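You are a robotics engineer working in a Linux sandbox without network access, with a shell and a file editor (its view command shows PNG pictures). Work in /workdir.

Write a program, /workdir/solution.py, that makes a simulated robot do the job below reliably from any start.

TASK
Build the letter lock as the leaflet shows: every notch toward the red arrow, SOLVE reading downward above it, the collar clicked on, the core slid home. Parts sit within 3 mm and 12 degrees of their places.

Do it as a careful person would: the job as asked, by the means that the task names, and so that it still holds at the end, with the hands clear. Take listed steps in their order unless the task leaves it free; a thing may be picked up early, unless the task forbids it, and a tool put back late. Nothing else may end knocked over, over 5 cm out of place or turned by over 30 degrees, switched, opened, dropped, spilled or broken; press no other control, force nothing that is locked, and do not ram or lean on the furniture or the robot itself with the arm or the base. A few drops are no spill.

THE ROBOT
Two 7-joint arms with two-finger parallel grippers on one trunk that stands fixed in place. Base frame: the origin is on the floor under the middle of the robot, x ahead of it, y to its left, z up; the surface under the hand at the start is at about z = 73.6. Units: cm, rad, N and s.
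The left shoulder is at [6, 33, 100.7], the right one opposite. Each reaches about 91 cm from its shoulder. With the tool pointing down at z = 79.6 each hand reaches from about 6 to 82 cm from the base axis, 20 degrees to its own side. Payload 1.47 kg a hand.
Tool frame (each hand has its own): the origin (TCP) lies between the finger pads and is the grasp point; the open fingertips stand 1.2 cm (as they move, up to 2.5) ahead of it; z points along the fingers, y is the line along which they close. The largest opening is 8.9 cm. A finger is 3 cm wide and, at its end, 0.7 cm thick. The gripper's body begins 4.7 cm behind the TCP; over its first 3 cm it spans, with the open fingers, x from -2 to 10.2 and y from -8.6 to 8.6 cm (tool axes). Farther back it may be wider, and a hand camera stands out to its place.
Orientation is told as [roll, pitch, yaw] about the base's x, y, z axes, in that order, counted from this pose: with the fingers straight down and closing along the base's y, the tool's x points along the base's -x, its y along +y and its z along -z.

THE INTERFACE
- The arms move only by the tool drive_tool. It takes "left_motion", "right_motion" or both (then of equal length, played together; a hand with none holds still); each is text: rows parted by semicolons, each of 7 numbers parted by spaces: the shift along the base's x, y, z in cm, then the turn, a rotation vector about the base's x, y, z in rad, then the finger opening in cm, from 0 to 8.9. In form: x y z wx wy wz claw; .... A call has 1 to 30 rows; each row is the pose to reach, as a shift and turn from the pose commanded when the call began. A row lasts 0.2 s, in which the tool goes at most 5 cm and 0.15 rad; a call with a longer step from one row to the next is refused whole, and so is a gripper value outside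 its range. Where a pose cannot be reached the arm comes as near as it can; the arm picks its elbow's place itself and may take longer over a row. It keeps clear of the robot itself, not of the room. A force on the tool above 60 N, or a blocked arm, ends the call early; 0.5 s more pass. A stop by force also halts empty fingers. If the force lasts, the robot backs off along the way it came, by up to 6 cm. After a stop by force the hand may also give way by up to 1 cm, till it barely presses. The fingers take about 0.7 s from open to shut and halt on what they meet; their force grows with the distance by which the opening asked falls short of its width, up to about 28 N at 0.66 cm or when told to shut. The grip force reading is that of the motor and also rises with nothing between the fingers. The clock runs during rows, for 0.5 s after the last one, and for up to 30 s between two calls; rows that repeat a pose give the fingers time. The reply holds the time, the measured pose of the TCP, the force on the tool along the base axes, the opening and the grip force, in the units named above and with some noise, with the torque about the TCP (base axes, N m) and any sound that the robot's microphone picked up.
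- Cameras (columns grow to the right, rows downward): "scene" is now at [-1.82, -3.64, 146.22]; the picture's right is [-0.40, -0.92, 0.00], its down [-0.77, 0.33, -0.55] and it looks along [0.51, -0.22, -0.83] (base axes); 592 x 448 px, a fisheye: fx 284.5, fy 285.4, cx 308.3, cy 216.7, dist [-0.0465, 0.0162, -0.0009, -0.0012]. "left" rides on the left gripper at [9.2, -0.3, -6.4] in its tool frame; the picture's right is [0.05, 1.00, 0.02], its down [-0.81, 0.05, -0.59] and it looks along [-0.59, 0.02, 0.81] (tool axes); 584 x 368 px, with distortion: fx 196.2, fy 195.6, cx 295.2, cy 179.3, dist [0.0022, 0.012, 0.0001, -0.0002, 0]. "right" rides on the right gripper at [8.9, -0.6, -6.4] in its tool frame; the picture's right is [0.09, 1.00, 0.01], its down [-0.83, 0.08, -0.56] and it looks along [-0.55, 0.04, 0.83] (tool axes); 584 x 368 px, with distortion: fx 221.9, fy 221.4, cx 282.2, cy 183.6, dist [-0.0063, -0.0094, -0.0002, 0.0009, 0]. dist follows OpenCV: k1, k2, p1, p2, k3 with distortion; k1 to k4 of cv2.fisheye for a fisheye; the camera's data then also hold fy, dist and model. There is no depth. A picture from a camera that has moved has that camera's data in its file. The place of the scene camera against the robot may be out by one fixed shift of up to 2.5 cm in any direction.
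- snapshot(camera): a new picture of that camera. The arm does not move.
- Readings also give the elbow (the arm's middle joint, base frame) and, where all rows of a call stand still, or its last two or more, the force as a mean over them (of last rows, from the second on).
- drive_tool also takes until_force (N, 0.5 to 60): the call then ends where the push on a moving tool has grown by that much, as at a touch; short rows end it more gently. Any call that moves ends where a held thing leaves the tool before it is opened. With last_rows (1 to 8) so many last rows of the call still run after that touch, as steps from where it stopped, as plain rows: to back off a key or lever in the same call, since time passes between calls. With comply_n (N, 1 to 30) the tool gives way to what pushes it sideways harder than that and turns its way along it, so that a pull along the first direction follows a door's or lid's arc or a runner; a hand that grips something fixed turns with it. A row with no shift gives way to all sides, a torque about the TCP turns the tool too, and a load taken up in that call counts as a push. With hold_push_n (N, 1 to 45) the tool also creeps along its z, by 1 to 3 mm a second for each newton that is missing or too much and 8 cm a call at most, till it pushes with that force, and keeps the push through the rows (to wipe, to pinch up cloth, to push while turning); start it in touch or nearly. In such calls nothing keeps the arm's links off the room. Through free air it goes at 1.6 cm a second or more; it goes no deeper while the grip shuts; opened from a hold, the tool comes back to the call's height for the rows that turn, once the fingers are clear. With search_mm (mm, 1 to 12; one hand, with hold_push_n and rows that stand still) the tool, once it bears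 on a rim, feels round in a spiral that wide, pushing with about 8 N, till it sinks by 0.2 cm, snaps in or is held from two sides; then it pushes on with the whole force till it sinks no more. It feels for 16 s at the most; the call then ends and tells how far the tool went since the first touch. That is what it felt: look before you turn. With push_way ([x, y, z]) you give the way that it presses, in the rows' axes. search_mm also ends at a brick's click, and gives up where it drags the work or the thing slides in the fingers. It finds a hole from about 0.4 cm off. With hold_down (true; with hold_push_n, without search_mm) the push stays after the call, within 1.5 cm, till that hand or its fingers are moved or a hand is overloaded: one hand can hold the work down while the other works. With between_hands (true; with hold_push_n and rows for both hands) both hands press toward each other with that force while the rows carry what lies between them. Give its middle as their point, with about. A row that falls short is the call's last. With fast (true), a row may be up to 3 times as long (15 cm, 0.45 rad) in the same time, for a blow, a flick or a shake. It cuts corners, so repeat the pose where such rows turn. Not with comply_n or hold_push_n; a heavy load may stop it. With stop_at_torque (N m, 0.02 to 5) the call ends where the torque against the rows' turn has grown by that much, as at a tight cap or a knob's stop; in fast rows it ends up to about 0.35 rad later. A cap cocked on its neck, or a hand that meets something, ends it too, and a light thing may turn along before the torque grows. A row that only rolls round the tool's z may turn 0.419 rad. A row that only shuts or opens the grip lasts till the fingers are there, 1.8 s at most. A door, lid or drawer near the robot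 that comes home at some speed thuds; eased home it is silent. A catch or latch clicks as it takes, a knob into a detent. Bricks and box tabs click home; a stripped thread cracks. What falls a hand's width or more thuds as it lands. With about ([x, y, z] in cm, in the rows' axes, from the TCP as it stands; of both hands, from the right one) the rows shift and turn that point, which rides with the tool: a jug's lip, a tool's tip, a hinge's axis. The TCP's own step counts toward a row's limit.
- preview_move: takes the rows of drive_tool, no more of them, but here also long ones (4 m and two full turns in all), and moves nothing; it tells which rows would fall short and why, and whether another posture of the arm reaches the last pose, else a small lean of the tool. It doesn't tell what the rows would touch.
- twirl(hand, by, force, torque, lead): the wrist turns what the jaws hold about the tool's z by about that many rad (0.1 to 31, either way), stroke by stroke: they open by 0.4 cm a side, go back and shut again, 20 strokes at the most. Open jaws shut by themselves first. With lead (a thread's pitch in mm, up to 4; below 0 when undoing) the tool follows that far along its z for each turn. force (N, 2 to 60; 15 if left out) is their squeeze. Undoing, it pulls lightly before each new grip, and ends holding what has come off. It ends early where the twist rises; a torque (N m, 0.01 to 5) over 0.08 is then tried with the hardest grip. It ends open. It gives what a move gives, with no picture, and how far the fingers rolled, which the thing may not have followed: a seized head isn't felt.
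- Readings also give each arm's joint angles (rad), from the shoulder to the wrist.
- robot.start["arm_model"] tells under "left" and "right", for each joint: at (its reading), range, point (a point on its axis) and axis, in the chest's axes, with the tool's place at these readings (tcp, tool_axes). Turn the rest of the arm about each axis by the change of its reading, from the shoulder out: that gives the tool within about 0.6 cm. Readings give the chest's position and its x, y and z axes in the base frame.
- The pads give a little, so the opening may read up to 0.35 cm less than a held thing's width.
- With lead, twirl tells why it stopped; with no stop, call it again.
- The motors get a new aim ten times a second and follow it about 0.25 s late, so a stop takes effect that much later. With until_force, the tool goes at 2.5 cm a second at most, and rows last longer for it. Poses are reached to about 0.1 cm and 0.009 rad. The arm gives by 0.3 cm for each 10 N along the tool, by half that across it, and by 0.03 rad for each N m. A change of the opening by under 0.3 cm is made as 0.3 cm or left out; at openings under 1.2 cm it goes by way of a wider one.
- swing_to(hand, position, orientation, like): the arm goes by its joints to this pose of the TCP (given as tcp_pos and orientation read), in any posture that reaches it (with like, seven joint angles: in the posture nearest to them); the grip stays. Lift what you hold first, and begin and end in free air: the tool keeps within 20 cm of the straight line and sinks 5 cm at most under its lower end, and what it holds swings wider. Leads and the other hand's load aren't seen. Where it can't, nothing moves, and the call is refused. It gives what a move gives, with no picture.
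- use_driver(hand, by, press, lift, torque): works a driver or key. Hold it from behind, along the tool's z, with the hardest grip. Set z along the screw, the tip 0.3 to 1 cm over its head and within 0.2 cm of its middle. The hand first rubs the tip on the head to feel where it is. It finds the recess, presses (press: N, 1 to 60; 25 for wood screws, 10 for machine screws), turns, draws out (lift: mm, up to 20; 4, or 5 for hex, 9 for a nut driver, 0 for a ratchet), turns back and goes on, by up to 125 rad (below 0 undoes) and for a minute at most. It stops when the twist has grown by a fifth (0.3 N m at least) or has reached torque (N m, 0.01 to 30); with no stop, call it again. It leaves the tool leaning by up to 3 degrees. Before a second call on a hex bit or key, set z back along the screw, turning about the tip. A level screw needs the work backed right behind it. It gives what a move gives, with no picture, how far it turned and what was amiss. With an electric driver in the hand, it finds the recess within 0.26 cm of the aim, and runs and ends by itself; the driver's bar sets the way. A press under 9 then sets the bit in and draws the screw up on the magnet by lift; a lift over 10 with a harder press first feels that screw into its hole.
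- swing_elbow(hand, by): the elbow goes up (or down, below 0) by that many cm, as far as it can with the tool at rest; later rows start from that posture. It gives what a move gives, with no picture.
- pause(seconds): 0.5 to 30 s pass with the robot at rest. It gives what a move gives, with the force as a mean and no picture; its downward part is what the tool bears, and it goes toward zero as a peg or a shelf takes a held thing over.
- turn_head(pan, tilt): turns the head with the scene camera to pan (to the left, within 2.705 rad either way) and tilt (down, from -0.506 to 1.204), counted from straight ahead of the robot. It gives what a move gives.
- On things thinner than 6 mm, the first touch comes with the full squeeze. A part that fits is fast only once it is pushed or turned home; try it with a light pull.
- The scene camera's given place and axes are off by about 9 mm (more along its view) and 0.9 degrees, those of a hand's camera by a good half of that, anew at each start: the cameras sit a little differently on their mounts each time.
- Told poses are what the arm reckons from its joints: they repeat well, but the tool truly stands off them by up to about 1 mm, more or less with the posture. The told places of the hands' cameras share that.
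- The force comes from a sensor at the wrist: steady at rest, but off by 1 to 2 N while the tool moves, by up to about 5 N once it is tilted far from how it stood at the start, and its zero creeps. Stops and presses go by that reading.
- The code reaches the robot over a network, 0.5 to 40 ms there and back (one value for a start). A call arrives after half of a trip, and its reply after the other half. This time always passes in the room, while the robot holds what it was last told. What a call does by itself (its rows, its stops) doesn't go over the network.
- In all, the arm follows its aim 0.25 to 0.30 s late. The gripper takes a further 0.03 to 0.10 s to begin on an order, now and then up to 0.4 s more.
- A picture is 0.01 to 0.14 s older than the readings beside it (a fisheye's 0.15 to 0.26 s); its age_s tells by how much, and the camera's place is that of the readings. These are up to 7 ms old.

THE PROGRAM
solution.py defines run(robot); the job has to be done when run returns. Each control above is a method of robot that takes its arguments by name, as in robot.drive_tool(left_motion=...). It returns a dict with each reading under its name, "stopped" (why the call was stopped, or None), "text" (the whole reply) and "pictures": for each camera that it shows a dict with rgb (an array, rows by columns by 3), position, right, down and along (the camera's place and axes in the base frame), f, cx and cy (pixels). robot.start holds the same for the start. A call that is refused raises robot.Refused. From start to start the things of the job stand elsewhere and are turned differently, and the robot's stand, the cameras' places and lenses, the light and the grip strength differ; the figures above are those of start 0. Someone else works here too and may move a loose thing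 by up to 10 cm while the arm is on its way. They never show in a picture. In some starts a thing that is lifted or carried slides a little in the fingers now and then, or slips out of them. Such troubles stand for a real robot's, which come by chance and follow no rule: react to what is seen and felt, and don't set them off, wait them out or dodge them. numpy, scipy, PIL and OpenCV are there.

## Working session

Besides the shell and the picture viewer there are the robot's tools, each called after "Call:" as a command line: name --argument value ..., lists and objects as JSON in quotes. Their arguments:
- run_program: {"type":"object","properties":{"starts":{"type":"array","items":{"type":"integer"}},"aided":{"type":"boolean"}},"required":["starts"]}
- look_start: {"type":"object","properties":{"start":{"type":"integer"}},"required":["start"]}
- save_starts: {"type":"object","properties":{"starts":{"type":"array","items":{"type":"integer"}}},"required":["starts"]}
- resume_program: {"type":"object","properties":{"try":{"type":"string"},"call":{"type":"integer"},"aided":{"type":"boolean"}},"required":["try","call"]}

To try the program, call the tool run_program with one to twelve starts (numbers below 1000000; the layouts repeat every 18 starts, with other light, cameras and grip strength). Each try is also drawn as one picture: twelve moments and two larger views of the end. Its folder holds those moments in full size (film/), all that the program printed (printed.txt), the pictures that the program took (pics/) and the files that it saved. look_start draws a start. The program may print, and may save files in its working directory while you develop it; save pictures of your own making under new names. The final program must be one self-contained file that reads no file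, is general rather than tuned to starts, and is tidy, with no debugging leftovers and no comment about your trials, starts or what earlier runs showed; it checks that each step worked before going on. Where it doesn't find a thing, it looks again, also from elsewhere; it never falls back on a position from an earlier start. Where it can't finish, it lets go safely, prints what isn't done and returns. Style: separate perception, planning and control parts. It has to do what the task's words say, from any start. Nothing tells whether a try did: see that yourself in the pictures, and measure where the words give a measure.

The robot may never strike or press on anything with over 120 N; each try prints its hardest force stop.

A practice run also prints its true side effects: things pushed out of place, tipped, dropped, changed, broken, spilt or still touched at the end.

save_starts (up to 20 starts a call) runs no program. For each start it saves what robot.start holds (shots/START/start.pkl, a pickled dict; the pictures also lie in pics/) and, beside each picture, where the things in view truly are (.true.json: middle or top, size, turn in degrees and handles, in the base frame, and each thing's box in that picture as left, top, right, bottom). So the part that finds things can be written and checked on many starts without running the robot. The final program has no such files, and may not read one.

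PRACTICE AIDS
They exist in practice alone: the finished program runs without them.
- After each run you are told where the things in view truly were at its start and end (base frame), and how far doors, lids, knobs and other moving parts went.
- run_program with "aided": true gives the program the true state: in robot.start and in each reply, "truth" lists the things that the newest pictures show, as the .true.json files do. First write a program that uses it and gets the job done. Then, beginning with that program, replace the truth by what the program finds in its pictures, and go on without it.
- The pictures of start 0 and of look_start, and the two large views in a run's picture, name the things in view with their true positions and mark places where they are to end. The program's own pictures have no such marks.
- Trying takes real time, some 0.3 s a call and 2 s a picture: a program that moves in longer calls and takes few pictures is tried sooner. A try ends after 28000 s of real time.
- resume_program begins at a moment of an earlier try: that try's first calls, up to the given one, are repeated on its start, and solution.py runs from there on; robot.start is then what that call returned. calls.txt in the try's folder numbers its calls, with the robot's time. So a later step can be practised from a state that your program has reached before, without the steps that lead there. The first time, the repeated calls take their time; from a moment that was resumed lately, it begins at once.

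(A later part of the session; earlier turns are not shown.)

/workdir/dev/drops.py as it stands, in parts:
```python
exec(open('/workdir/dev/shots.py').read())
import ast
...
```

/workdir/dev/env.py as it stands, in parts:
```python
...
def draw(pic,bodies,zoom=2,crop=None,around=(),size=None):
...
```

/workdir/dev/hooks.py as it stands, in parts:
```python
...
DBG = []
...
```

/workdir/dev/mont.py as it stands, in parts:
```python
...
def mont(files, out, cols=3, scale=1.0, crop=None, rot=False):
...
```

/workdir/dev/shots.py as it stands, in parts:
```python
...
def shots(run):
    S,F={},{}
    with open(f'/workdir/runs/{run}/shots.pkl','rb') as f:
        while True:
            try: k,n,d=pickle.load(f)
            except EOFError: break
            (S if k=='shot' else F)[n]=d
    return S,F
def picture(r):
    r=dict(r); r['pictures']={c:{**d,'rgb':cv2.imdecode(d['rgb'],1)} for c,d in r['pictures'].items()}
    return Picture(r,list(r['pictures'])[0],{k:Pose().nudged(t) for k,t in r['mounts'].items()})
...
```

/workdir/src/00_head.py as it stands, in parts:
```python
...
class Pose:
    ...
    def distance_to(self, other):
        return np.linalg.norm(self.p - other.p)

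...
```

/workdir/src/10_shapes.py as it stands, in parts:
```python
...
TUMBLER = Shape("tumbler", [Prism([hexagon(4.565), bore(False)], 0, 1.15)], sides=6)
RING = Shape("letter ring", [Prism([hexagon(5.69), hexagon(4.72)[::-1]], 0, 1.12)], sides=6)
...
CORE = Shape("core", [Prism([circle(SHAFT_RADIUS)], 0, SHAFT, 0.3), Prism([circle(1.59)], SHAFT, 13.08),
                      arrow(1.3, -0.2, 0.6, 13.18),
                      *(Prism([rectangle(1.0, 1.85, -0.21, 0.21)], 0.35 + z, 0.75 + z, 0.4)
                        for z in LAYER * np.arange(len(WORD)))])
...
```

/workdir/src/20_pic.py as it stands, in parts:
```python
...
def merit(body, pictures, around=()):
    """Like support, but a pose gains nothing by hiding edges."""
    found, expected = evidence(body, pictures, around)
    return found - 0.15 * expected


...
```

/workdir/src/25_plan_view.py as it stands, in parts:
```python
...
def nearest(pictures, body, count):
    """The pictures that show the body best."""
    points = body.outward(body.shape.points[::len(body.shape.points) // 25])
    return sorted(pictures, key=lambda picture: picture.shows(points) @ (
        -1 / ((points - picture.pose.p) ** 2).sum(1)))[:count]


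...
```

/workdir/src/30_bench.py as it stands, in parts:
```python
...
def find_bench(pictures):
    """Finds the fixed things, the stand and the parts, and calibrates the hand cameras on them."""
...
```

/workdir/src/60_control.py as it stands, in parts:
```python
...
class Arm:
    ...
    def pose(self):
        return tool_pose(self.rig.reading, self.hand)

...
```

```bash
cd /workdir; head -75 runs/025_start126/log.txt | cut -c1-170; SZ=368 python3 dev/shots.py 025_start126 7fn 13fn 19fn 28fn 34fn 40fn 52f 90f 95f; cat runs/025_start126/pics/*left.json | head -40 | tr -d '\n '
```

```text
[46] survey 17 of 17 [ 43.138 -21.506  75.075] 0.965
[88]   stand [ 43.16  -21.456] [0.022 0.05 ] 0.001 0.574
[88] survey 17 of 17 [ 43.16  -21.456  75.075] 0.965
[88] spacer 1 right spacer [37.038 12.502 74.894] tilt 0.415 grip [ 3.142 -0.   ] 1.300
[93]   seen [-0.241  0.136 -0.008  0.001  0.014  0.016] 0.615
[96]   gap 0.012 force [-0.3 -0.2  0.1] grip 26.800
[102]   held [-0.011 -0.082  0.018 -0.01  -0.003 -0.   ] 0.518
[102]   stand [ 43.158 -21.41 ] [-0.001  0.046] -0.001 0.576
[105]   held [-0.026  0.027 -0.013 -0.003  0.002 -0.001] 0.534
[105]   stand [ 43.145 -21.433] [-0.013 -0.023] -0.000 0.526
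[109]  fed [0.022 0.031 4.214] m 10.864 s 4.245 [0. 0.] 0.000 [-0.3 -0.1 -0.3]
[111]   stand [ 43.164 -21.37 ] [0.019 0.064] 0.001 0.505
[115]   stand [ 43.138 -21.538] [-0.026 -0.168] 0.002 0.500
[115]   placed [ 0.064  0.071 -0.089  0.005  0.017  0.002] 0.455 0.455 [ 0.064  0.071 -0.089  0.005  0.017  0.002]
[115] tumbler 1 right tumbler [ 39.237 -44.291  75.067] tilt 0.001 grip [ 2.618 -0.   ] 1.300
[121]   seen [ 0.093 -0.06   0.038 -0.001 -0.    -2.092] 0.450
[121] tumbler 1 right tumbler [ 46.719 -45.994  75.064] tilt 0.000 grip [ 0.524 -0.   ] 1.300
[127]   seen [-0.027 -0.046  0.076  0.002 -0.002  2.1  ] 0.393
[127] tumbler 1 right tumbler [ 46.741 -45.945  75.14 ] tilt 0.002 grip [ 2.618 -0.   ] 1.300
[133]   seen [ 0.092 -0.136  0.05   0.001  0.001 -1.055] 0.463
[133] tumbler 1 right tumbler [ 46.687 -46.1    75.19 ] tilt 0.002 grip [-2.618 -0.   ] 1.300
[137]   seen [ 0.021 -0.029  0.061 -0.     0.001 -1.046] 0.499
[137] tumbler 1 right tumbler [ 46.652 -46.108  75.252] tilt 0.002 grip [ 0.524 -0.   ] 1.300
[143]   seen [-0.169 -0.204  0.044  0.003 -0.001 -1.043] 0.454
[143] tumbler 1 right tumbler [ 46.798 -45.887  75.296] tilt 0.002 grip [ 1.571 -0.   ] 1.300
[147]   seen [ 0.022 -0.039  0.026 -0.    -0.001  0.003] 0.486
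[150]   gap 1.115 force [ 0.  -0.3  0.5] grip 27.700
[152] TROUBLE tumbler 1 the tumbler sits askew between the fingers
[196]   stand [ 43.099 -21.486] [-0.039  0.052] -0.001 0.542
[196] survey 16 of 16 [ 43.099 -21.486  75.075] 0.965
[238]   stand [ 43.135 -21.479] [0.036 0.007] -0.001 0.583
[238] survey 16 of 16 [ 43.135 -21.479  75.075] 0.965
[238] tumbler 1 right tumbler [ 39.226 -44.29   75.071] tilt 0.000 grip [ 2.618 -0.   ] 1.300
[243]   seen [ 0.05  -0.068  0.039 -0.001 -0.     0.008] 0.403
[246]   gap 1.115 force [ 0.1 -0.4  0.9] grip 27.700
[248] TROUBLE tumbler 1 the tumbler sits askew between the fingers
[292]   stand [ 43.15 -21.47] [0.014 0.008] 0.000 0.570
[292] survey 16 of 16 [ 43.15  -21.47   75.075] 0.965
[334]   stand [ 43.123 -21.482] [-0.026 -0.012] -0.001 0.537
[334] survey 16 of 16 [ 43.123 -21.482  75.075] 0.965
[334] tumbler 1 right tumbler [ 46.762 -46.006  75.047] tilt 0.001 grip [ 0.524 -0.   ] 1.300
[339]   seen [-0.004 -0.027  0.055  0.003  0.002 -2.1  ] 0.401
[339] tumbler 1 right tumbler [ 46.763 -45.979  75.102] tilt 0.002 grip [ 0.524 -0.   ] 1.300
[345]   seen [-0.127 -0.029  0.037  0.002 -0.002 -3.139] 0.440
[345] tumbler 1 right tumbler [ 39.25  -44.334  75.05 ] tilt 0.000 grip [-2.618 -0.   ] 1.300
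[351]   seen [0.07  0.04  0.072 0.001 0.001 1.034] 0.460
[351] tumbler 1 right tumbler [ 39.267 -44.413  75.122] tilt 0.001 grip [-2.618 -0.   ] 1.300
[357]   seen [-0.014  0.1    0.037 -0.002 -0.    -1.015] 0.428
[357] tumbler 1 right tumbler [ 39.333 -44.337  75.158] tilt 0.001 grip [-2.618 -0.   ] 1.300
[363]   seen [ 0.113 -0.021  0.069  0.002  0.003  1.035] 0.523
[363] tumbler 1 right tumbler [ 39.28  -44.439  75.228] tilt 0.004 grip [-2.618 -0.   ] 1.300
[369]   seen [ 0.011  0.131  0.041 -0.002 -0.002  2.096] 0.494
[369] tumbler 1 right tumbler [ 39.384 -44.359  75.269] tilt 0.003 grip [ 0.524 -0.   ] 1.300
[375]   seen [-0.133  0.068  0.024  0.001 -0.001  3.125] 0.536
[375] tumbler 1 right tumbler [ 39.279 -44.466  75.293] tilt 0.002 grip [-2.618 -0.   ] 1.300
[379]   seen [ 0.041  0.021  0.038 -0.001  0.001  2.104] 0.553
[379] TROUBLE tumbler 1 the tumbler looks different each time
[423]   stand [ 43.133 -21.482] [0.009 0.   ] 0.002 0.582
[423] survey 16 of 16 [ 43.133 -21.482  75.075] 0.965
[465]   stand [ 43.158 -21.464] [0.025 0.018] -0.001 0.585
[465] survey 16 of 16 [ 43.158 -21.464  75.075] 0.965
[465] tumbler 1 right tumbler [ 46.742 -46.02   75.058] tilt 0.000 grip [ 0.524 -0.   ] 1.300
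[470]   seen [ 0.004 -0.06   0.078  0.002  0.003 -2.085] 0.408
[470] tumbler 1 right tumbler [ 46.731 -45.96   75.136] tilt 0.002 grip [ 0.524 -0.   ] 1.300
[476]   seen [-0.101 -0.002 -0.002 -0.001 -0.004  3.131] 0.441
[476] tumbler 1 right tumbler [ 39.247 -44.295  75.067] tilt 0.001 grip [-2.618 -0.   ] 1.300
[482]   seen [ 0.076  0.114  0.033 -0.001  0.    -1.047] 0.417
[482] tumbler 1 right tumbler [ 39.383 -44.274  75.1  ] tilt 0.001 grip [-2.618 -0.   ] 1.300
[488]   seen [ 0.156 -0.064  0.049  0.002 -0.001  0.004] 0.455
[491]   gap 1.115 force [ 0.2 -0.1  1. ] grip 27.700
[493] TROUBLE tumbler 1 the tumbler sits askew between the fingers
[537]   stand [ 43.117 -21.491] [-0.041 -0.027] 0.000 0.533
[537] survey 16 of 16 [ 43.117 -21.491  75.075] 0.965
[579]   stand [ 43.135 -21.481] [0.018 0.01 ] -0.001 0.588
[579] survey 16 of 16 [ 43.135 -21.481  75.075] 0.965
{"position":[37.07,0.92,112.9],"right":[-0.0147,0.9998,-0.0126],"down":[0.8782,0.019,0.4779],"along":[0.478,-0.004,-0.8783],"f":173.1,"cx":302.3,"cy":177.9,"fy":173.1,"dist":[-0.0207,0.0022,0.0004,0.001,0],"model":"radial","age_s":0.088}{"position":[58.64,26.54,106.06],"right":[0.9718,-0.2359,-0.0094],"down":[-0.232,-0.9614,0.1477],"along":[-0.0438,-0.1413,-0.989],"f":173.1,"cx":302.3,"cy":177.9,"fy":173.1,"dist":[-0.0207,0.0022,0.0004,0.001,0],"model":"radial","age_s":0.087}{"position":[54.06,9.1,106.09],"right":[0.9729,-0.2312,-0.0075],"down":[-0.2276,-0.9627,0.1462],"along":[-0.0409,-0.1405,-0.9893],"f":173.1,"cx":302.3,"cy":177.9,"fy":173.1,"dist":[-0.0207,0.0022,0.0004,0.001,0],"model":"radial","age_s":0.098}{"position":[53.14,5.32,99.81],"right":[0.9703,-0.2417,-0.0154],"down":[-0.1491,-0.646,0.7486],"along":[-0.1908,-0.7241,-0.6628],"f":173.1,"cx":302.3,"cy":177.9,"fy":173.1,"dist":[-0.0207,0.0022,0.0004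,0.001,0],"model":"radial","age_s":0.091}{"position":[50.13,-6.33,104.99],"right":[0.9719,-0.2352,-0.0057],"down":[-0.2233,-0.9299,0.2923],"along":[-0.0741,-0.2828,-0.9564],"f":173.1,"cx":302.3,"cy":177.9,"fy":173.1,"dist":[-0.0207,0.0022,0.0004,0.001,0],"model":"radial","age_s":0.111}{"position":[49.37,-12.94,106.06],"right":[-0.9718,0.2356,-0.0081],"down":[0.2318,0.9613,0.1484],"along":[0.0427,0.1423,-0.9889],"f":173.1,"cx":302.3,"cy":177.9,"fy":173.1,"dist":[-0.0207,0.0022,0.0004,0.001,0],"model":"radial","age_s":0.1}{"position":[55.97,12.16,105.72],"right":[-0.9726,0.2322,-0.0098],"down":[0.2258,0.9539,0.1976],"along":[0.0553,0.19,-0.9802],"f":173.1,"cx":302.3,"cy":177.9,"fy":173.1,"dist":[-0.0207,0.0022,0.0004,0.001,0],"model":"radial","age_s":0.084}{"position":[27.27,43.37,112.29],"right":[0.927,0.3747,-0.0133],"down":[0.3348,-0.8113,0.4791],"along":[0.1688,-0.4485,-0.8776],"f":173.1,"cx":302.3,"cy":177.9,"fy":173.1,"dist":[-0.0207,0.0022,0.0004,0.001,0],"model":"radial","age_s":0.101}{"position":[58.01,29.0,105.78],"right":[0.8715,-0.4903,-0.0075],"down":[-0.4839,-0.8625,0.1478],"along":[-0.0789,-0.1252,-0.989],"f":173.1,"cx":302.3,"cy":177.9,"fy":173.1,"dist":[-0.0207,0.0022,0.0004,0.001,0],"model":"radial","age_s":0.091}{"position":[53.88,11.5,105.76],"right":[0.8716,-0.4902,-0.0075],"down":[-0.484,-0.8627,0.1469],"along":[-0.0784,-0.1244,-0.9891],"f":173.1,"cx":302.3,"cy":177.9,"fy":173.1,"dist":[-0.0207,0.0022,0.0004,0.001,0],"model":"radial","age_s":0.079}{"position":[53.07,7.58,99.4],"right":[0.868,-0.4961,-0.02],"down":[-0.315,-0.5814,0.7501],"along":[-0.3838,-0.6448,-0.661],"f":173.1,"cx":302.3,"cy":177.9,"fy":173.1,"dist":[-0.0207,0.0022,0.0004,0.001,0],"model":"radial","age_s":0.091}{"position":[50.3,-4.16,104.67],"right":[0.8723,-0.4887,-0.0142],"down":[-0.4638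,-0.8363,0.2923],"along":[-0.1547,-0.2484,-0.9562],"f":173.1,"cx":302.3,"cy":177.9,"fy":173.1,"dist":[-0.0207,0.0022,0.0004,0.001,0],"model":"radial","age_s":0.087}{"position":[49.8,-10.64,105.69],"right":[-0.9957,-0.0924,-0.0034],"down":[-0.0919,0.9845,0.1498],"along":[-0.0105,0.1495,-0.9887],"f":173.1,"cx":302.3,"cy":177.9,"fy":173.1,"dist":[-0.0207,0.0022,0.0004,0.001,0],"model":"radial","age_s":0.083}{"position":[55.68,14.52,105.48],"right":[-0.9961,-0.0874,-0.0122],"down":[-0.088,0.9765,0.1967],"along":[-0.0053,0.1969,-0.9804],"f":173.1,"cx":302.3,"cy":177.9,"fy":173.1,"dist":[-0.0207,0.0022,0.0004,0.001,0],"model":"radial","age_s":0.094}{"position":[27.22,43.3,112.33],"right":[0.9261,0.377,-0.0126],"down":[0.3365,-0.8108,0.4789],"along":[0.1703,-0.4478,-0.8778],"f":173.1,"cx":302.3,"cy":177.9,"fy":173.1,"dist":[-0.0207,0.0022,0.0004,0.001,0],"model":"radial","age_s":0.106}{"position":[56.96,24.53,105.68],"right":[0.978,-0.2081,-0.0108],"down":[-0.2041,-0.967,0.1522],"along":[-0.0422,-0.1467,-0.9883],"f":173.1,"cx":302.3,"cy":177.9,"fy":173.1,"dist":[-0.0207,0.0022,0.0004,0.001,0],"model":"radial","age_s":0.101}{"position":[52.86,7.12,105.78],"right":[0.9786,-0.2056,-0.0066],"down":[-0.2024,-0.9682,0.1474],"along":[-0.0367,-0.143,-0.989],"f":173.1,"cx":302.3,"cy":177.9,"fy":173.1,"dist":[-0.0207,0.0022,0.0004,0.001,0],"model":"radial","age_s":0.109}{"position":[51.95,3.08,99.47],"right":[0.9751,-0.221,-0.0197],"down":[-0.1318,-0.648,0.7501],"along":[-0.1786,-0.7289,-0.661],"f":173.1,"cx":302.3,"cy":177.9,"fy":173.1,"dist":[-0.0207,0.0022,0.0004,0.001,0],"model":"radial","age_s":0.087}{"position":[49.2,-8.64,104.69],"right":[0.978,-0.2082,-0.0137],"down":[-0.1951,-0.9358,0.2937],"along":[-0.074,-0.2846,-0.9558],"f":173.1,"cx":302.3,"cy":177.9,"fy":173.1,"dist":[-0.0207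,0.0022,0.0004,0.001,0],"model":"radial","age_s":0.097}{"position":[48.71,-15.16,105.74],"right":[-0.9778,0.2097,-0.0066],"down":[0.2066,0.9679,0.1432],"along":[0.0365,0.1387,-0.9896],"f":173.1,"cx":302.3,"cy":177.9,"fy":173.1,"dist":[-0.0207,0.0022,0.0004,0.001,0],"model":"radial","age_s":0.108}{"position":[54.54,10.11,105.43],"right":[-0.9777,0.2099,-0.0078],"down":[0.2046,0.9598,0.1918],"along":[0.0478,0.186,-0.9814],"f":173.1,"cx":302.3,"cy":177.9,"fy":173.1,"dist":[-0.0207,0.0022,0.0004,0.001,0],"model":"radial","age_s":0.102}{"position":[27.24,43.42,112.28],"right":[0.9279,0.3728,-0.014],"down":[0.3332,-0.8114,0.4802],"along":[0.1676,-0.4501,-0.8771],"f":173.1,"cx":302.3,"cy":177.9,"fy":173.1,"dist":[-0.0207,0.0022,0.0004,0.001,0],"model":"radial","age_s":0.081}{"position":[58.05,28.91,105.75],"right":[0.8744,-0.4851,-0.0097],"down":[-0.4785,-0.8655,0.1482],"along":[-0.0803,-0.1249,-0.9889],"f":173.1,"cx":302.3,"cy":177.9,"fy":173.1,"dist":[-0.0207,0.0022,0.0004,0.001,0],"model":"radial","age_s":0.104}{"position":[53.99,11.41,105.74],"right":[0.8725,-0.4885,-0.0092],"down":[-0.4817,-0.8634,0.1497],"along":[-0.081,-0.1261,-0.9887],"f":173.1,"cx":302.3,"cy":177.9,"fy":173.1,"dist":[-0.0207,0.0022,0.0004,0.001,0],"model":"radial","age_s":0.1}{"position":[53.08,7.63,99.46],"right":[0.868,-0.4962,-0.0176],"down":[-0.3169,-0.581,0.7496],"along":[-0.3822,-0.6452,-0.6616],"f":173.1,"cx":302.3,"cy":177.9,"fy":173.1,"dist":[-0.0207,0.0022,0.0004,0.001,0],"model":"radial","age_s":0.097}{"position":[50.34,-4.18,104.69],"right":[0.8732,-0.4873,-0.0127],"down":[-0.4629,-0.8371,0.2918],"along":[-0.1528,-0.2489,-0.9564],"f":173.1,"cx":302.3,"cy":177.9,"fy":173.1,"dist":[-0.0207,0.0022,0.0004,0.001,0],"model":"radial","age_s":0.11}{"position":[49.79,-10.61,105.75],"right":[-0.9957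,-0.0924,-0.0077],"down":[-0.0924,0.9854,0.1431],"along":[-0.0056,0.1432,-0.9897],"f":173.1,"cx":302.3,"cy":177.9,"fy":173.1,"dist":[-0.0207,0.0022,0.0004,0.001,0],"model":"radial","age_s":0.106}{"position":[55.64,14.63,105.43],"right":[-0.996,-0.0886,-0.0072],"down":[-0.0883,0.977,0.1942],"along":[-0.0102,0.1941,-0.981],"f":173.1,"cx":302.3,"cy":177.9,"fy":173.1,"dist":[-0.0207,0.0022,0.0004,0.001,0],"model":"radial","age_s":0.083}{"position":[27.27,43.36,112.33],"right":[0.9258,0.378,-0.0122],"down":[0.3373,-0.8107,0.4786],"along":[0.171,-0.4472,-0.878],"f":173.1,"cx":302.3,"cy":177.9,"fy":173.1,"dist":[-0.0207,0.0022,0.0004,0.001,0],"model":"radial","age_s":0.095}{"position":[55.91,19.86,105.76],"right":[0.9961,0.0875,-0.0091],"down":[0.0879,-0.9857,0.1442],"along":[0.0036,-0.1444,-0.9895],"f":173.1,"cx":302.3,"cy":177.9,"fy":173.1,"dist":[-0.0207,0.0022,0.0004,0.001,0],"model":"radial","age_s":0.089}{"position":[51.8,2.51,105.72],"right":[0.9959,0.0901,-0.0083],"down":[0.0904,-0.9854,0.1448],"along":[0.0049,-0.1449,-0.9894],"f":173.1,"cx":302.3,"cy":177.9,"fy":173.1,"dist":[-0.0207,0.0022,0.0004,0.001,0],"model":"radial","age_s":0.087}{"position":[50.8,-1.4,99.4],"right":[0.9969,0.0774,-0.0148],"down":[0.0623,-0.6578,0.7506],"along":[0.0483,-0.7492,-0.6606],"f":173.1,"cx":302.3,"cy":177.9,"fy":173.1,"dist":[-0.0207,0.0022,0.0004,0.001,0],"model":"radial","age_s":0.089}{"position":[40.31,-11.36,104.64],"right":[0.9963,0.085,-0.0068],"down":[0.0832,-0.952,0.2946],"along":[0.0187,-0.2941,-0.9556],"f":173.1,"cx":302.3,"cy":177.9,"fy":173.1,"dist":[-0.0207,0.0022,0.0004,0.001,0],"model":"radial","age_s":0.085}{"position":[47.54,-19.72,105.75],"right":[-0.8741,0.4858,-0.0074],"down":[0.4793,0.8647,0.1504],"along":[0.0794,0.1279,-0.9886],"f":173.1,"cx":302.3,"cy":177.9,"fy":173.1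,"dist":[-0.0207,0.0022,0.0004,0.001,0],"model":"radial","age_s":0.081}{"position":[53.45,5.67,105.41],"right":[-0.8728,0.4881,-0.0077],"down":[0.4773,0.8565,0.1967],"along":[0.1026,0.168,-0.9804],"f":173.1,"cx":302.3,"cy":177.9,"fy":173.1,"dist":[-0.0207,0.0022,0.0004,0.001,0],"model":"radial","age_s":0.08}{"position":[27.21,43.35,112.23],"right":[0.9264,0.3764,-0.0097],"down":[0.3346,-0.8111,0.4798],"along":[0.1728,-0.4477,-0.8773],"f":173.1,"cx":302.3,"cy":177.9,"fy":173.1,"dist":[-0.0207,0.0022,0.0004,0.001,0],"model":"radial","age_s":0.111}{"position":[56.86,24.39,105.77],"right":[0.9774,-0.2113,-0.0055],"down":[-0.2082,-0.9674,0.1444],"along":[-0.0358,-0.14,-0.9895],"f":173.1,"cx":302.3,"cy":177.9,"fy":173.1,"dist":[-0.0207,0.0022,0.0004,0.001,0],"model":"radial","age_s":0.082}{"position":[52.91,7.07,105.78],"right":[0.9784,-0.2064,-0.0059],"down":[-0.2033,-0.9677,0.1491],"along":[-0.0365,-0.1447,-0.9888],"f":173.1,"cx":302.3,"cy":177.9,"fy":173.1,"dist":[-0.0207,0.0022,0.0004,0.001,0],"model":"radial","age_s":0.089}{"position":[51.94,3.09,99.5],"right":[0.9763,-0.2155,-0.0208],"down":[-0.1282,-0.6525,0.7468],"along":[-0.1744,-0.7265,-0.6647],"f":173.1,"cx":302.3,"cy":177.9,"fy":173.1,"dist":[-0.0207,0.0022,0.0004,0.001,0],"model":"radial","age_s":0.101}{"position":[49.17,-8.64,104.65],"right":[0.9782,-0.2076,-0.0098],"down":[-0.1958,-0.936,0.2926],"along":[-0.07,-0.2843,-0.9561],"f":173.1,"cx":302.3,"cy":177.9,"fy":173.1,"dist":[-0.0207,0.0022,0.0004,0.001,0],"model":"radial","age_s":0.111}{"position":[48.71,-15.19,105.71],"right":[-0.9784,0.2066,-0.0057],"down":[0.2035,0.9675,0.1502],"along":[< truncated 19445 characters >:"radial","age_s":0.082}{"position":[52.87,7.13,105.81],"right":[0.9781,-0.208,-0.0077],"down":[-0.2046,-0.9676,0.1481],"along":[-0.0382,-0.1432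,-0.989],"f":173.1,"cx":302.3,"cy":177.9,"fy":173.1,"dist":[-0.0207,0.0022,0.0004,0.001,0],"model":"radial","age_s":0.099}{"position":[51.92,3.09,99.51],"right":[0.9756,-0.2189,-0.0146],"down":[-0.1344,-0.6493,0.7485],"along":[-0.1733,-0.7283,-0.6629],"f":173.1,"cx":302.3,"cy":177.9,"fy":173.1,"dist":[-0.0207,0.0022,0.0004,0.001,0],"model":"radial","age_s":0.11}{"position":[49.18,-8.67,104.63],"right":[0.9777,-0.2099,-0.0093],"down":[-0.1977,-0.9339,0.2978],"along":[-0.0712,-0.2893,-0.9546],"f":173.1,"cx":302.3,"cy":177.9,"fy":173.1,"dist":[-0.0207,0.0022,0.0004,0.001,0],"model":"radial","age_s":0.087}{"position":[48.69,-15.17,105.72],"right":[-0.9782,0.2079,-0.0074],"down":[0.2045,0.9677,0.1473],"along":[0.0377,0.1425,-0.9891],"f":173.1,"cx":302.3,"cy":177.9,"fy":173.1,"dist":[-0.0207,0.0022,0.0004,0.001,0],"model":"radial","age_s":0.098}{"position":[54.53,10.16,105.44],"right":[-0.9776,0.2102,-0.0114],"down":[0.2041,0.9597,0.1936],"along":[0.0516,0.1869,-0.981],"f":173.1,"cx":302.3,"cy":177.9,"fy":173.1,"dist":[-0.0207,0.0022,0.0004,0.001,0],"model":"radial","age_s":0.104}{"position":[27.21,43.32,112.36],"right":[0.9266,0.3759,-0.0132],"down":[0.3365,-0.8127,0.4757],"along":[0.1681,-0.4452,-0.8795],"f":173.1,"cx":302.3,"cy":177.9,"fy":173.1,"dist":[-0.0207,0.0022,0.0004,0.001,0],"model":"radial","age_s":0.088}{"position":[58.03,29.05,105.71],"right":[0.8713,-0.4908,-0.0026],"down":[-0.485,-0.8618,0.1484],"along":[-0.0751,-0.1281,-0.9889],"f":173.1,"cx":302.3,"cy":177.9,"fy":173.1,"dist":[-0.0207,0.0022,0.0004,0.001,0],"model":"radial","age_s":0.1}{"position":[53.95,11.52,105.67],"right":[0.8716,-0.4902,-0.0025],"down":[-0.4845,-0.8622,0.1483],"along":[-0.0748,-0.128,-0.989],"f":173.1,"cx":302.3,"cy":177.9,"fy":173.1,"dist":[-0.0207,0.0022,0.0004,0.001,0],"model":"radial","age_s":0.079}{"position":[53.09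,7.64,99.47],"right":[0.8677,-0.4969,-0.0127],"down":[-0.3222,-0.5818,0.7469],"along":[-0.3785,-0.6439,-0.6649],"f":173.1,"cx":302.3,"cy":177.9,"fy":173.1,"dist":[-0.0207,0.0022,0.0004,0.001,0],"model":"radial","age_s":0.092}{"position":[50.39,-4.12,104.67],"right":[0.8726,-0.4884,-0.0084],"down":[-0.4646,-0.8351,0.2946],"along":[-0.1508,-0.2531,-0.9557],"f":173.1,"cx":302.3,"cy":177.9,"fy":173.1,"dist":[-0.0207,0.0022,0.0004,0.001,0],"model":"radial","age_s":0.093}{"position":[49.76,-10.62,105.73],"right":[-0.996,-0.0886,-0.0089],"down":[-0.089,0.985,0.1477],"along":[-0.0043,0.148,-0.989],"f":173.1,"cx":302.3,"cy":177.9,"fy":173.1,"dist":[-0.0207,0.0022,0.0004,0.001,0],"model":"radial","age_s":0.079}{"position":[55.65,14.67,105.38],"right":[-0.9959,-0.0901,-0.0086],"down":[-0.0901,0.9759,0.1985],"along":[-0.0096,0.1985,-0.98],"f":173.1,"cx":302.3,"cy":177.9,"fy":173.1,"dist":[-0.0207,0.0022,0.0004,0.001,0],"model":"radial","age_s":0.102}{"position":[27.22,43.42,112.26],"right":[0.9266,0.3759,-0.0127],"down":[0.3353,-0.8101,0.4808],"along":[0.1705,-0.4498,-0.8767],"f":173.1,"cx":302.3,"cy":177.9,"fy":173.1,"dist":[-0.0207,0.0022,0.0004,0.001,0],"model":"radial","age_s":0.099}{"position":[55.76,19.93,105.69],"right":[0.996,0.0889,-0.0052],"down":[0.0887,-0.985,0.1479],"along":[0.008,-0.1477,-0.989],"f":173.1,"cx":302.3,"cy":177.9,"fy":173.1,"dist":[-0.0207,0.0022,0.0004,0.001,0],"model":"radial","age_s":0.11}{"position":[51.72,2.48,105.78],"right":[0.996,0.0892,-0.0047],"down":[0.0889,-0.985,0.148],"along":[0.0086,-0.1478,-0.989],"f":173.1,"cx":302.3,"cy":177.9,"fy":173.1,"dist":[-0.0207,0.0022,0.0004,0.001,0],"model":"radial","age_s":0.098}{"position":[50.8,-1.38,99.46],"right":[0.9968,0.0782,-0.0149],"down":[0.0629,-0.6578,0.7506],"along":[0.0489,-0.7491,-0.6606],"f":173.1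,"cx":302.3,"cy":177.9,"fy":173.1,"dist":[-0.0207,0.0022,0.0004,0.001,0],"model":"radial","age_s":0.089}{"position":[40.32,-11.32,104.7],"right":[0.9959,0.0887,-0.0119],"down":[0.0883,-0.9513,0.2952],"along":[0.0149,-0.2952,-0.9554],"f":173.1,"cx":302.3,"cy":177.9,"fy":173.1,"dist":[-0.0207,0.0022,0.0004,0.001,0],"model":"radial","age_s":0.093}{"position":[47.58,-19.62,105.75],"right":[-0.8742,0.4857,-0.0058],"down":[0.4798,0.8654,0.1445],"along":[0.0753,0.1235,-0.9895],"f":173.1,"cx":302.3,"cy":177.9,"fy":173.1,"dist":[-0.0207,0.0022,0.0004,0.001,0],"model":"radial","age_s":0.088}{"position":[53.47,5.69,105.38],"right":[-0.8723,0.4889,-0.0096],"down":[0.4778,0.8565,0.1955],"along":[0.1038,0.1659,-0.9806],"f":173.1,"cx":302.3,"cy":177.9,"fy":173.1,"dist":[-0.0207,0.0022,0.0004,0.001,0],"model":"radial","age_s":0.104}{"position":[27.22,43.38,112.3],"right":[0.9259,0.3773,-0.0149],"down":[0.3382,-0.8108,0.4777],"along":[0.1681,-0.4474,-0.8785],"f":173.1,"cx":302.3,"cy":177.9,"fy":173.1,"dist":[-0.0207,0.0022,0.0004,0.001,0],"model":"radial","age_s":0.079}{"position":[56.94,24.58,105.75],"right":[0.9776,-0.2105,-0.008],"down":[-0.2071,-0.9669,0.1496],"along":[-0.0393,-0.1446,-0.9887],"f":173.1,"cx":302.3,"cy":177.9,"fy":173.1,"dist":[-0.0207,0.0022,0.0004,0.001,0],"model":"radial","age_s":0.085}{"position":[52.76,6.99,105.79],"right":[0.9775,-0.2106,-0.0079],"down":[-0.2071,-0.9669,0.1492],"along":[-0.039,-0.1442,-0.9888],"f":173.1,"cx":302.3,"cy":177.9,"fy":173.1,"dist":[-0.0207,0.0022,0.0004,0.001,0],"model":"radial","age_s":0.104}{"position":[52.0,3.11,99.46],"right":[0.9756,-0.2187,-0.0186],"down":[-0.1307,-0.6472,0.751],"along":[-0.1763,-0.7304,-0.66],"f":173.1,"cx":302.3,"cy":177.9,"fy":173.1,"dist":[-0.0207,0.0022,0.0004,0.001,0],"model":"radial","age_s":0.082}{"position":[49.22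,-8.66,104.69],"right":[0.978,-0.2085,-0.0109],"down":[-0.1963,-0.936,0.2922],"along":[-0.0712,-0.2836,-0.9563],"f":173.1,"cx":302.3,"cy":177.9,"fy":173.1,"dist":[-0.0207,0.0022,0.0004,0.001,0],"model":"radial","age_s":0.093}{"position":[48.72,-15.14,105.75],"right":[-0.9778,0.2089,-0.0084],"down":[0.2055,0.9677,0.1463],"along":[0.0388,0.1414,-0.9892],"f":173.1,"cx":302.3,"cy":177.9,"fy":173.1,"dist":[-0.0207,0.0022,0.0004,0.001,0],"model":"radial","age_s":0.103}{"position":[54.6,10.16,105.43],"right":[-0.9782,0.2074,-0.0108],"down":[0.2013,0.9599,0.1951],"along":[0.0509,0.1886,-0.9807],"f":173.1,"cx":302.3,"cy":177.9,"fy":173.1,"dist":[-0.0207,0.0022,0.0004,0.001,0],"model":"radial","age_s":0.092}{"position":[27.25,43.37,112.28],"right":[0.9269,0.3749,-0.0142],"down":[0.3351,-0.8104,0.4807],"along":[0.1686,-0.4504,-0.8768],"f":173.1,"cx":302.3,"cy":177.9,"fy":173.1,"dist":[-0.0207,0.0022,0.0004,0.001,0],"model":"radial","age_s":0.11}{"position":[58.0,28.95,105.74],"right":[0.8738,-0.4863,-0.005],"down":[-0.4804,-0.8646,0.1472],"along":[-0.076,-0.1263,-0.9891],"f":173.1,"cx":302.3,"cy":177.9,"fy":173.1,"dist":[-0.0207,0.0022,0.0004,0.001,0],"model":"radial","age_s":0.108}{"position":[53.99,11.51,105.79],"right":[0.8724,-0.4887,-0.0051],"down":[-0.4826,-0.863,0.1496],"along":[-0.0775,-0.1281,-0.9888],"f":173.1,"cx":302.3,"cy":177.9,"fy":173.1,"dist":[-0.0207,0.0022,0.0004,0.001,0],"model":"radial","age_s":0.092}{"position":[53.08,7.61,99.49],"right":[0.8695,-0.4937,-0.0179],"down":[-0.3153,-0.5825,0.7492],"along":[-0.3802,-0.6458,-0.6622],"f":173.1,"cx":302.3,"cy":177.9,"fy":173.1,"dist":[-0.0207,0.0022,0.0004,0.001,0],"model":"radial","age_s":0.094}{"position":[50.35,-4.19,104.71],"right":[0.8713,-0.4907,-0.009],"down":[-0.4672,-0.8348,0.2914],"along":[-0.1505,-0.2497,-0.9566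],"f":173.1,"cx":302.3,"cy":177.9,"fy":173.1,"dist":[-0.0207,0.0022,0.0004,0.001,0],"model":"radial","age_s":0.09}{"position":[49.76,-10.61,105.7],"right":[-0.9959,-0.0889,-0.0116],"down":[-0.0897,0.9847,0.1492],"along":[-0.0018,0.1497,-0.9887],"f":173.1,"cx":302.3,"cy":177.9,"fy":173.1,"dist":[-0.0207,0.0022,0.0004,0.001,0],"model":"radial","age_s":0.086}{"position":[55.72,14.54,105.33],"right":[-0.9961,-0.0882,-0.0088],"down":[-0.0882,0.9763,0.1977],"along":[-0.0089,0.1978,-0.9802],"f":173.1,"cx":302.3,"cy":177.9,"fy":173.1,"dist":[-0.0207,0.0022,0.0004,0.001,0],"model":"radial","age_s":0.097}{"position":[27.3,43.34,112.27],"right":[0.9271,0.3747,-0.013],"down":[0.3347,-0.8118,0.4785],"along":[0.1687,-0.4479,-0.8781],"f":173.1,"cx":302.3,"cy":177.9,"fy":173.1,"dist":[-0.0207,0.0022,0.0004,0.001,0],"model":"radial","age_s":0.109}{"position":[55.76,20.0,105.74],"right":[0.9959,0.0895,-0.0049],"down":[0.0893,-0.985,0.1473],"along":[0.0084,-0.1471,-0.9891],"f":173.1,"cx":302.3,"cy":177.9,"fy":173.1,"dist":[-0.0207,0.0022,0.0004,0.001,0],"model":"radial","age_s":0.094}{"position":[51.7,2.48,105.78],"right":[0.996,0.0892,-0.0049],"down":[0.0889,-0.9851,0.1474],"along":[0.0084,-0.1473,-0.989],"f":173.1,"cx":302.3,"cy":177.9,"fy":173.1,"dist":[-0.0207,0.0022,0.0004,0.001,0],"model":"radial","age_s":0.11}{"position":[50.81,-1.46,99.42],"right":[0.9966,0.0799,-0.0159],"down":[0.065,-0.6605,0.748],"along":[0.0493,-0.7466,-0.6635],"f":173.1,"cx":302.3,"cy":177.9,"fy":173.1,"dist":[-0.0207,0.0022,0.0004,0.001,0],"model":"radial","age_s":0.078}{"position":[40.34,-11.4,104.69],"right":[0.996,0.0879,-0.0131],"down":[0.0879,-0.9519,0.2935],"along":[0.0134,-0.2936,-0.9559],"f":173.1,"cx":302.3,"cy":177.9,"fy":173.1,"dist":[-0.0207,0.0022,0.0004,0.001,0],"model":"radial","age_s":0.108}{"position":[47.58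,-19.61,105.72],"right":[-0.872,0.4896,-0.0038],"down":[0.4839,0.8631,0.1448],"along":[0.0741,0.1244,-0.9894],"f":173.1,"cx":302.3,"cy":177.9,"fy":173.1,"dist":[-0.0207,0.0022,0.0004,0.001,0],"model":"radial","age_s":0.104}{"position":[53.39,5.69,105.42],"right":[-0.8725,0.4883,-0.0126],"down":[0.4769,0.8572,0.1943],"along":[0.1056,0.1634,-0.9809],"f":173.1,"cx":302.3,"cy":177.9,"fy":173.1,"dist":[-0.0207,0.0022,0.0004,0.001,0],"model":"radial","age_s":0.091}{"position":[27.27,43.41,112.27],"right":[0.9283,0.3716,-0.0119],"down":[0.3315,-0.8128,0.4791],"along":[0.1683,-0.4487,-0.8777],"f":173.1,"cx":302.3,"cy":177.9,"fy":173.1,"dist":[-0.0207,0.0022,0.0004,0.001,0],"model":"radial","age_s":0.104}{"position":[56.88,24.41,105.71],"right":[0.9783,-0.2069,-0.0054],"down":[-0.204,-0.9681,0.1456],"along":[-0.0353,-0.1413,-0.9894],"f":173.1,"cx":302.3,"cy":177.9,"fy":173.1,"dist":[-0.0207,0.0022,0.0004,0.001,0],"model":"radial","age_s":0.089}{"position":[52.83,6.99,105.75],"right":[0.9783,-0.2074,-0.0055],"down":[-0.2044,-0.968,0.1457],"along":[-0.0355,-0.1414,-0.9893],"f":173.1,"cx":302.3,"cy":177.9,"fy":173.1,"dist":[-0.0207,0.0022,0.0004,0.001,0],"model":"radial","age_s":0.106}{"position":[51.92,3.12,99.46],"right":[0.9764,-0.2157,-0.0139],"down":[-0.1324,-0.6473,0.7506],"along":[-0.1708,-0.7311,-0.6606],"f":173.1,"cx":302.3,"cy":177.9,"fy":173.1,"dist":[-0.0207,0.0022,0.0004,0.001,0],"model":"radial","age_s":0.084}{"position":[49.28,-8.65,104.66],"right":[0.9767,-0.2146,-0.0091],"down":[-0.2026,-0.9344,0.2933],"along":[-0.0714,-0.2846,-0.956],"f":173.1,"cx":302.3,"cy":177.9,"fy":173.1,"dist":[-0.0207,0.0022,0.0004,0.001,0],"model":"radial","age_s":0.078}{"position":[48.75,-15.23,105.69],"right":[-0.9782,0.2075,-0.0045],"down":[0.2044,0.967,0.1521],"along":[0.0359,0.1479,-0.9883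],"f":173.1,"cx":302.3,"cy":177.9,"fy":173.1,"dist":[-0.0207,0.0022,0.0004,0.001,0],"model":"radial","age_s":0.089}{"position":[54.5,10.19,105.42],"right":[-0.977,0.2129,-0.0116],"down":[0.2066,0.9591,0.1938],"along":[0.0524,0.187,-0.9809],"f":173.1,"cx":302.3,"cy":177.9,"fy":173.1,"dist":[-0.0207,0.0022,0.0004,0.001,0],"model":"radial","age_s":0.111}{"position":[27.25,43.39,112.35],"right":[0.9283,0.3717,-0.012],"down":[0.3314,-0.8123,0.4799],"along":[0.1686,-0.4495,-0.8772],"f":173.1,"cx":302.3,"cy":177.9,"fy":173.1,"dist":[-0.0207,0.0022,0.0004,0.001,0],"model":"radial","age_s":0.095}{"position":[58.0,28.91,105.71],"right":[0.8727,-0.4883,-0.0058],"down":[-0.4821,-0.8634,0.1485],"along":[-0.0775,-0.1268,-0.9889],"f":173.1,"cx":302.3,"cy":177.9,"fy":173.1,"dist":[-0.0207,0.0022,0.0004,0.001,0],"model":"radial","age_s":0.084}{"position":[53.98,11.49,105.7],"right":[0.8726,-0.4883,-0.0057],"down":[-0.4822,-0.8635,0.1483],"along":[-0.0774,-0.1267,-0.9889],"f":173.1,"cx":302.3,"cy":177.9,"fy":173.1,"dist":[-0.0207,0.0022,0.0004,0.001,0],"model":"radial","age_s":0.102}{"position":[53.09,7.66,99.55],"right":[0.8695,-0.4938,-0.014],"down":[-0.319,-0.5828,0.7474],"along":[-0.3773,-0.6453,-0.6643],"f":173.1,"cx":302.3,"cy":177.9,"fy":173.1,"dist":[-0.0207,0.0022,0.0004,0.001,0],"model":"radial","age_s":0.098}{"position":[50.35,-4.09,104.71],"right":[0.8719,-0.4896,-0.0073],"down":[-0.4666,-0.8353,0.2908],"along":[-0.1484,-0.2501,-0.9568],"f":173.1,"cx":302.3,"cy":177.9,"fy":173.1,"dist":[-0.0207,0.0022,0.0004,0.001,0],"model":"radial","age_s":0.084}{"position":[49.79,-10.66,105.77],"right":[-0.996,-0.0895,-0.0041],"down":[-0.0892,0.9852,0.1469],"along":[-0.0091,0.1467,-0.9891],"f":173.1,"cx":302.3,"cy":177.9,"fy":173.1,"dist":[-0.0207,0.0022,0.0004,0.001,0],"model":"radial","age_s":0.085}{"position":[55.64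,14.66,105.38],"right":[-0.996,-0.0894,-0.0079],"down":[-0.0892,0.9762,0.1978],"along":[-0.01,0.1977,-0.9802],"f":173.1,"cx":302.3,"cy":177.9,"fy":173.1,"dist":[-0.0207,0.0022,0.0004,0.001,0],"model":"radial","age_s":0.091}{"position":[27.24,43.38,112.32],"right":[0.9272,0.3744,-0.0104],"down":[0.3333,-0.812,0.4793],"along":[0.171,-0.4477,-0.8776],"f":173.1,"cx":302.3,"cy":177.9,"fy":173.1,"dist":[-0.0207,0.0022,0.0004,0.001,0],"model":"radial","age_s":0.098}{"position":[55.72,20.02,105.74],"right":[0.996,0.0895,-0.0037],"down":[0.089,-0.9851,0.1475],"along":[0.0096,-0.1473,-0.989],"f":173.1,"cx":302.3,"cy":177.9,"fy":173.1,"dist":[-0.0207,0.0022,0.0004,0.001,0],"model":"radial","age_s":0.099}{"position":[51.68,2.47,105.78],"right":[0.996,0.0893,-0.0036],"down":[0.0888,-0.9851,0.1474],"along":[0.0096,-0.1471,-0.989],"f":173.1,"cx":302.3,"cy":177.9,"fy":173.1,"dist":[-0.0207,0.0022,0.0004,0.001,0],"model":"radial","age_s":0.092}{"position":[50.79,-1.43,99.45],"right":[0.9964,0.0833,-0.018],"down":[0.0685,-0.6578,0.7501],"along":[0.0506,-0.7485,-0.6612],"f":173.1,"cx":302.3,"cy":177.9,"fy":173.1,"dist":[-0.0207,0.0022,0.0004,0.001,0],"model":"radial","age_s":0.094}{"position":[40.28,-11.41,104.72],"right":[0.996,0.0886,-0.0097],"down":[0.0875,-0.9522,0.2926],"along":[0.0166,-0.2922,-0.9562],"f":173.1,"cx":302.3,"cy":177.9,"fy":173.1,"dist":[-0.0207,0.0022,0.0004,0.001,0],"model":"radial","age_s":0.09}{"position":[47.59,-19.69,105.77],"right":[-0.8725,0.4886,-0.0035],"down":[0.4828,0.8635,0.1459],"along":[0.0742,0.1256,-0.9893],"f":173.1,"cx":302.3,"cy":177.9,"fy":173.1,"dist":[-0.0207,0.0022,0.0004,0.001,0],"model":"radial","age_s":0.086}{"position":[53.41,5.64,105.41],"right":[-0.8725,0.4884,-0.0115],"down":[0.477,0.8568,0.1957],"along":[0.1054,0.1652,-0.9806],"f":173.1,"cx":302.3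,"cy":177.9,"fy":173.1,"dist":[-0.0207,0.0022,0.0004,0.001,0],"model":"radial","age_s":0.107}{"position":[27.26,43.41,112.33],"right":[0.9279,0.3727,-0.0125],"down":[0.3326,-0.8121,0.4793],"along":[0.1686,-0.4489,-0.8775],"f":173.1,"cx":302.3,"cy":177.9,"fy":173.1,"dist":[-0.0207,0.0022,0.0004,0.001,0],"model":"radial","age_s":0.086}
```

View /tmp/a.png

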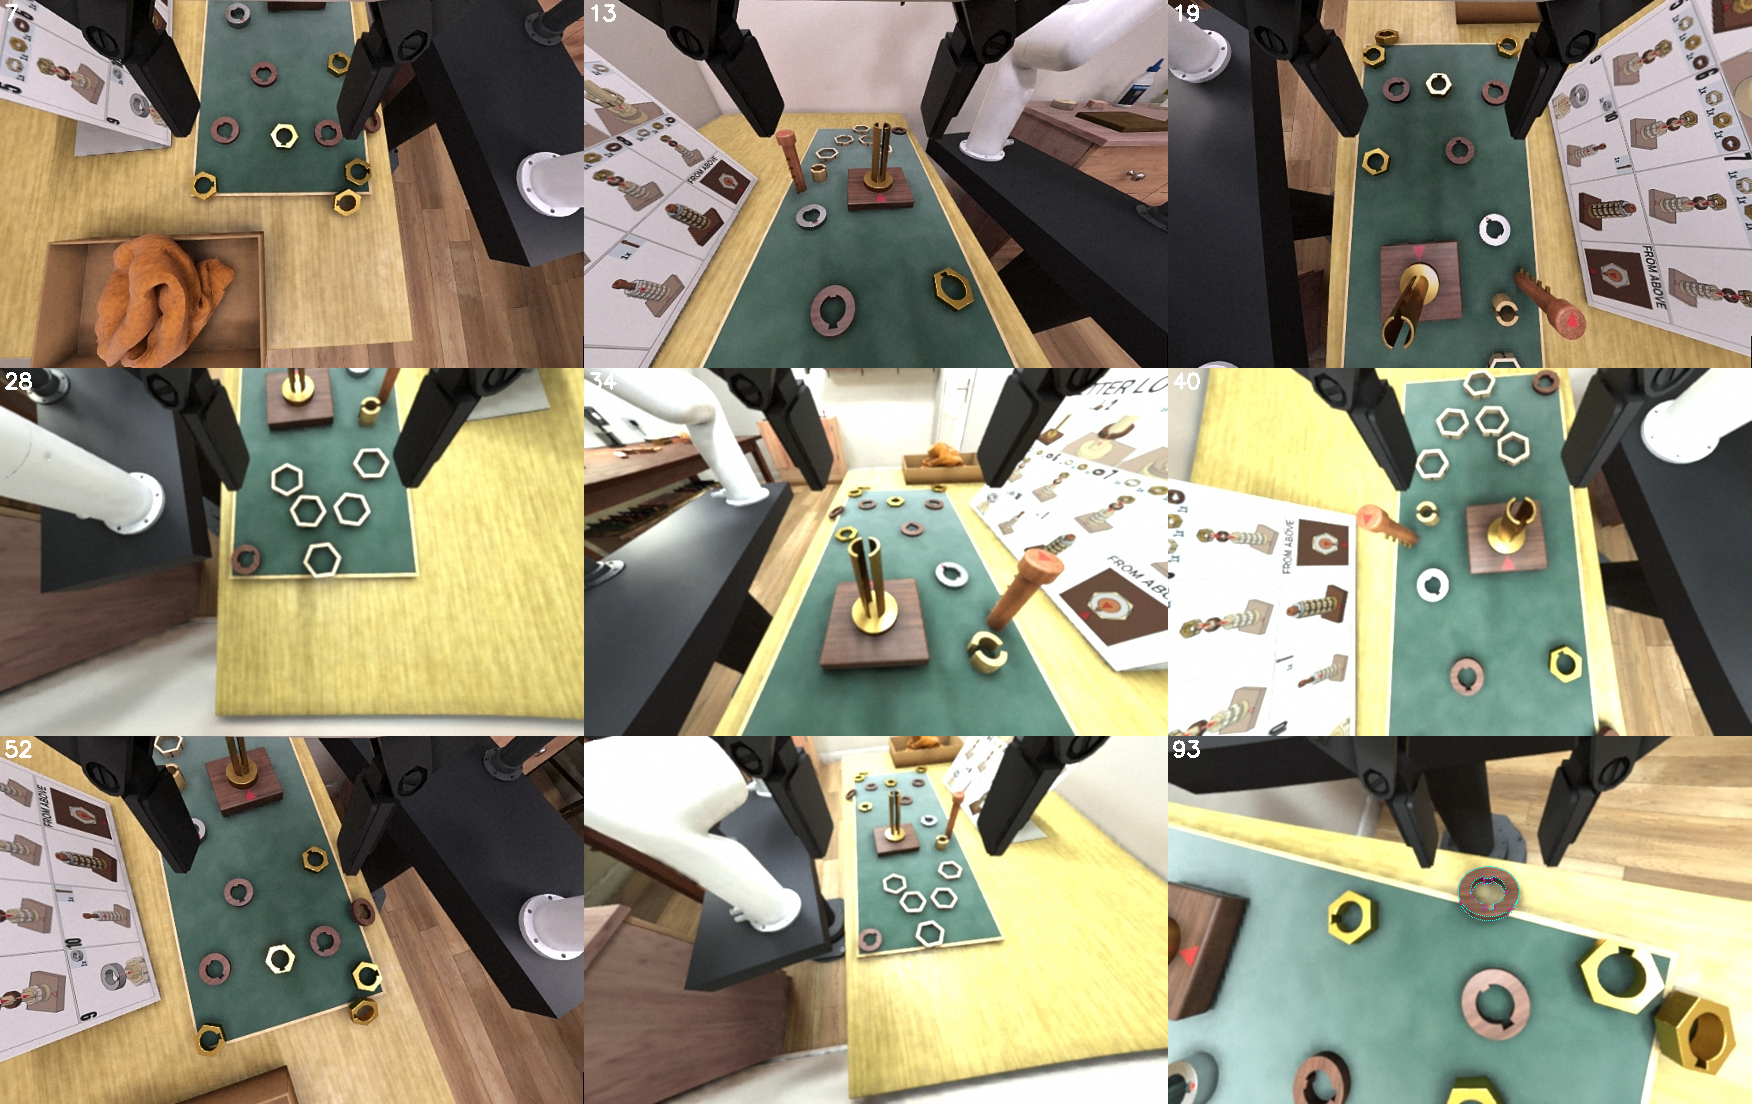

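```bash
cd /workdir; cat dev/drops.py; cat > /tmp/t.py <<'EOF'
exec(open('/workdir/dev/shots.py').read())
S,F=shots('025_start126'); P=[picture(S[k]) for k in sorted(S) if 4<k<=46]
b=find_bench(P)
for part in b.loose:
    if part.shape is CORE: continue
    V=nearest(P,part,3); o={}
    for s,a,x in DBG:
        if x.pose.distance_to(part.pose)<1 and x.shape.name not in o: o[x.shape.name]='%.2f/%.0f'%(s,merit(x,V,[b.stand]))
    print(part.shape.name,part.pose.p.round(1),o)
ims=[]
for part in [p for p in b.loose if p.pose.p[1]<-36 and p.shape.sides][:3]:
    V=nearest(P,part,3)
    for sh in (RING,TUMBLER):
        x=[x for s,a,x in DBG if x.pose.distance_to(part.pose)<1 and x.shape is sh][:1]
        ims.append(draw(V[0],x,crop=replace(part,shape=RING),size=300))
mont(ims,'/tmp/a.png',6)
EOF
python3 /tmp/t.py
```

```text
exec(open('/workdir/dev/shots.py').read())
import ast
NM={'spacer ring':'spacer','brass tumbler':'tumbler','letter ring':'letter ring','lock collar':'collar','toothed core':'core'}
def bench_of(s): return Bench(unpack(s["board"]), unpack(s["stand"]), Pose().nudged(np.array(s["leaflet"])), Pose().nudged(np.array(s["box"])), [unpack(x) for x in s["loose"]], [unpack(x) for x in s["mounted"]])
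def surveys(run):
    S,F=shots(run); out=[]
    for l in open(f'/workdir/runs/{run}/states.txt'):
        n,c,s=ast.literal_eval(l); ks=[k for k in sorted(S) if c-42<k<=c]
        T={}
        for k in ks:
            for t in S[k].get('truth') or []:
                if t['name'] in NM and not any(np.linalg.norm(np.subtract(o['centre'],t['centre']))<0.3 and o['name']==NM[t['name']] for o in T.values()): T[len(T)]={**t,'name':NM[t['name']]}
        out.append((c,[picture(S[k]) for k in ks],bench_of(s),list(T.values())))
    return out
def compare(loose,T):
    miss=[];used=[]
    for t in T:
        m=[b for b in loose if b.shape.name==t['name'] and np.linalg.norm(b.pose.outward(b.height/2*UP)-t['centre'])<(0.4 if t['name']!='core' else 0.8) and min(abs(np.degrees(b.pose.tilt)-t['tilt']),abs(180-np.degrees(b.pose.tilt)-t['tilt']))<7]
        if m: used.append(m[0])
        else: miss.append(t)
    names={t['name'] for t in T}
    return miss,[b for b in loose if b not in used and b.shape.name in names]
RUNS=[f'018_start{s}' for s in (0,4,6,7,11,13)]Traceback (most recent call last):
  File "/tmp/t.py", line 3, in <module>
    b=find_bench(P)
  File "/workdir/src/30_bench.py", line 53, in find_bench
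    raise Trouble("the stand is not to be seen")
Trouble: the stand is not to be seen
```

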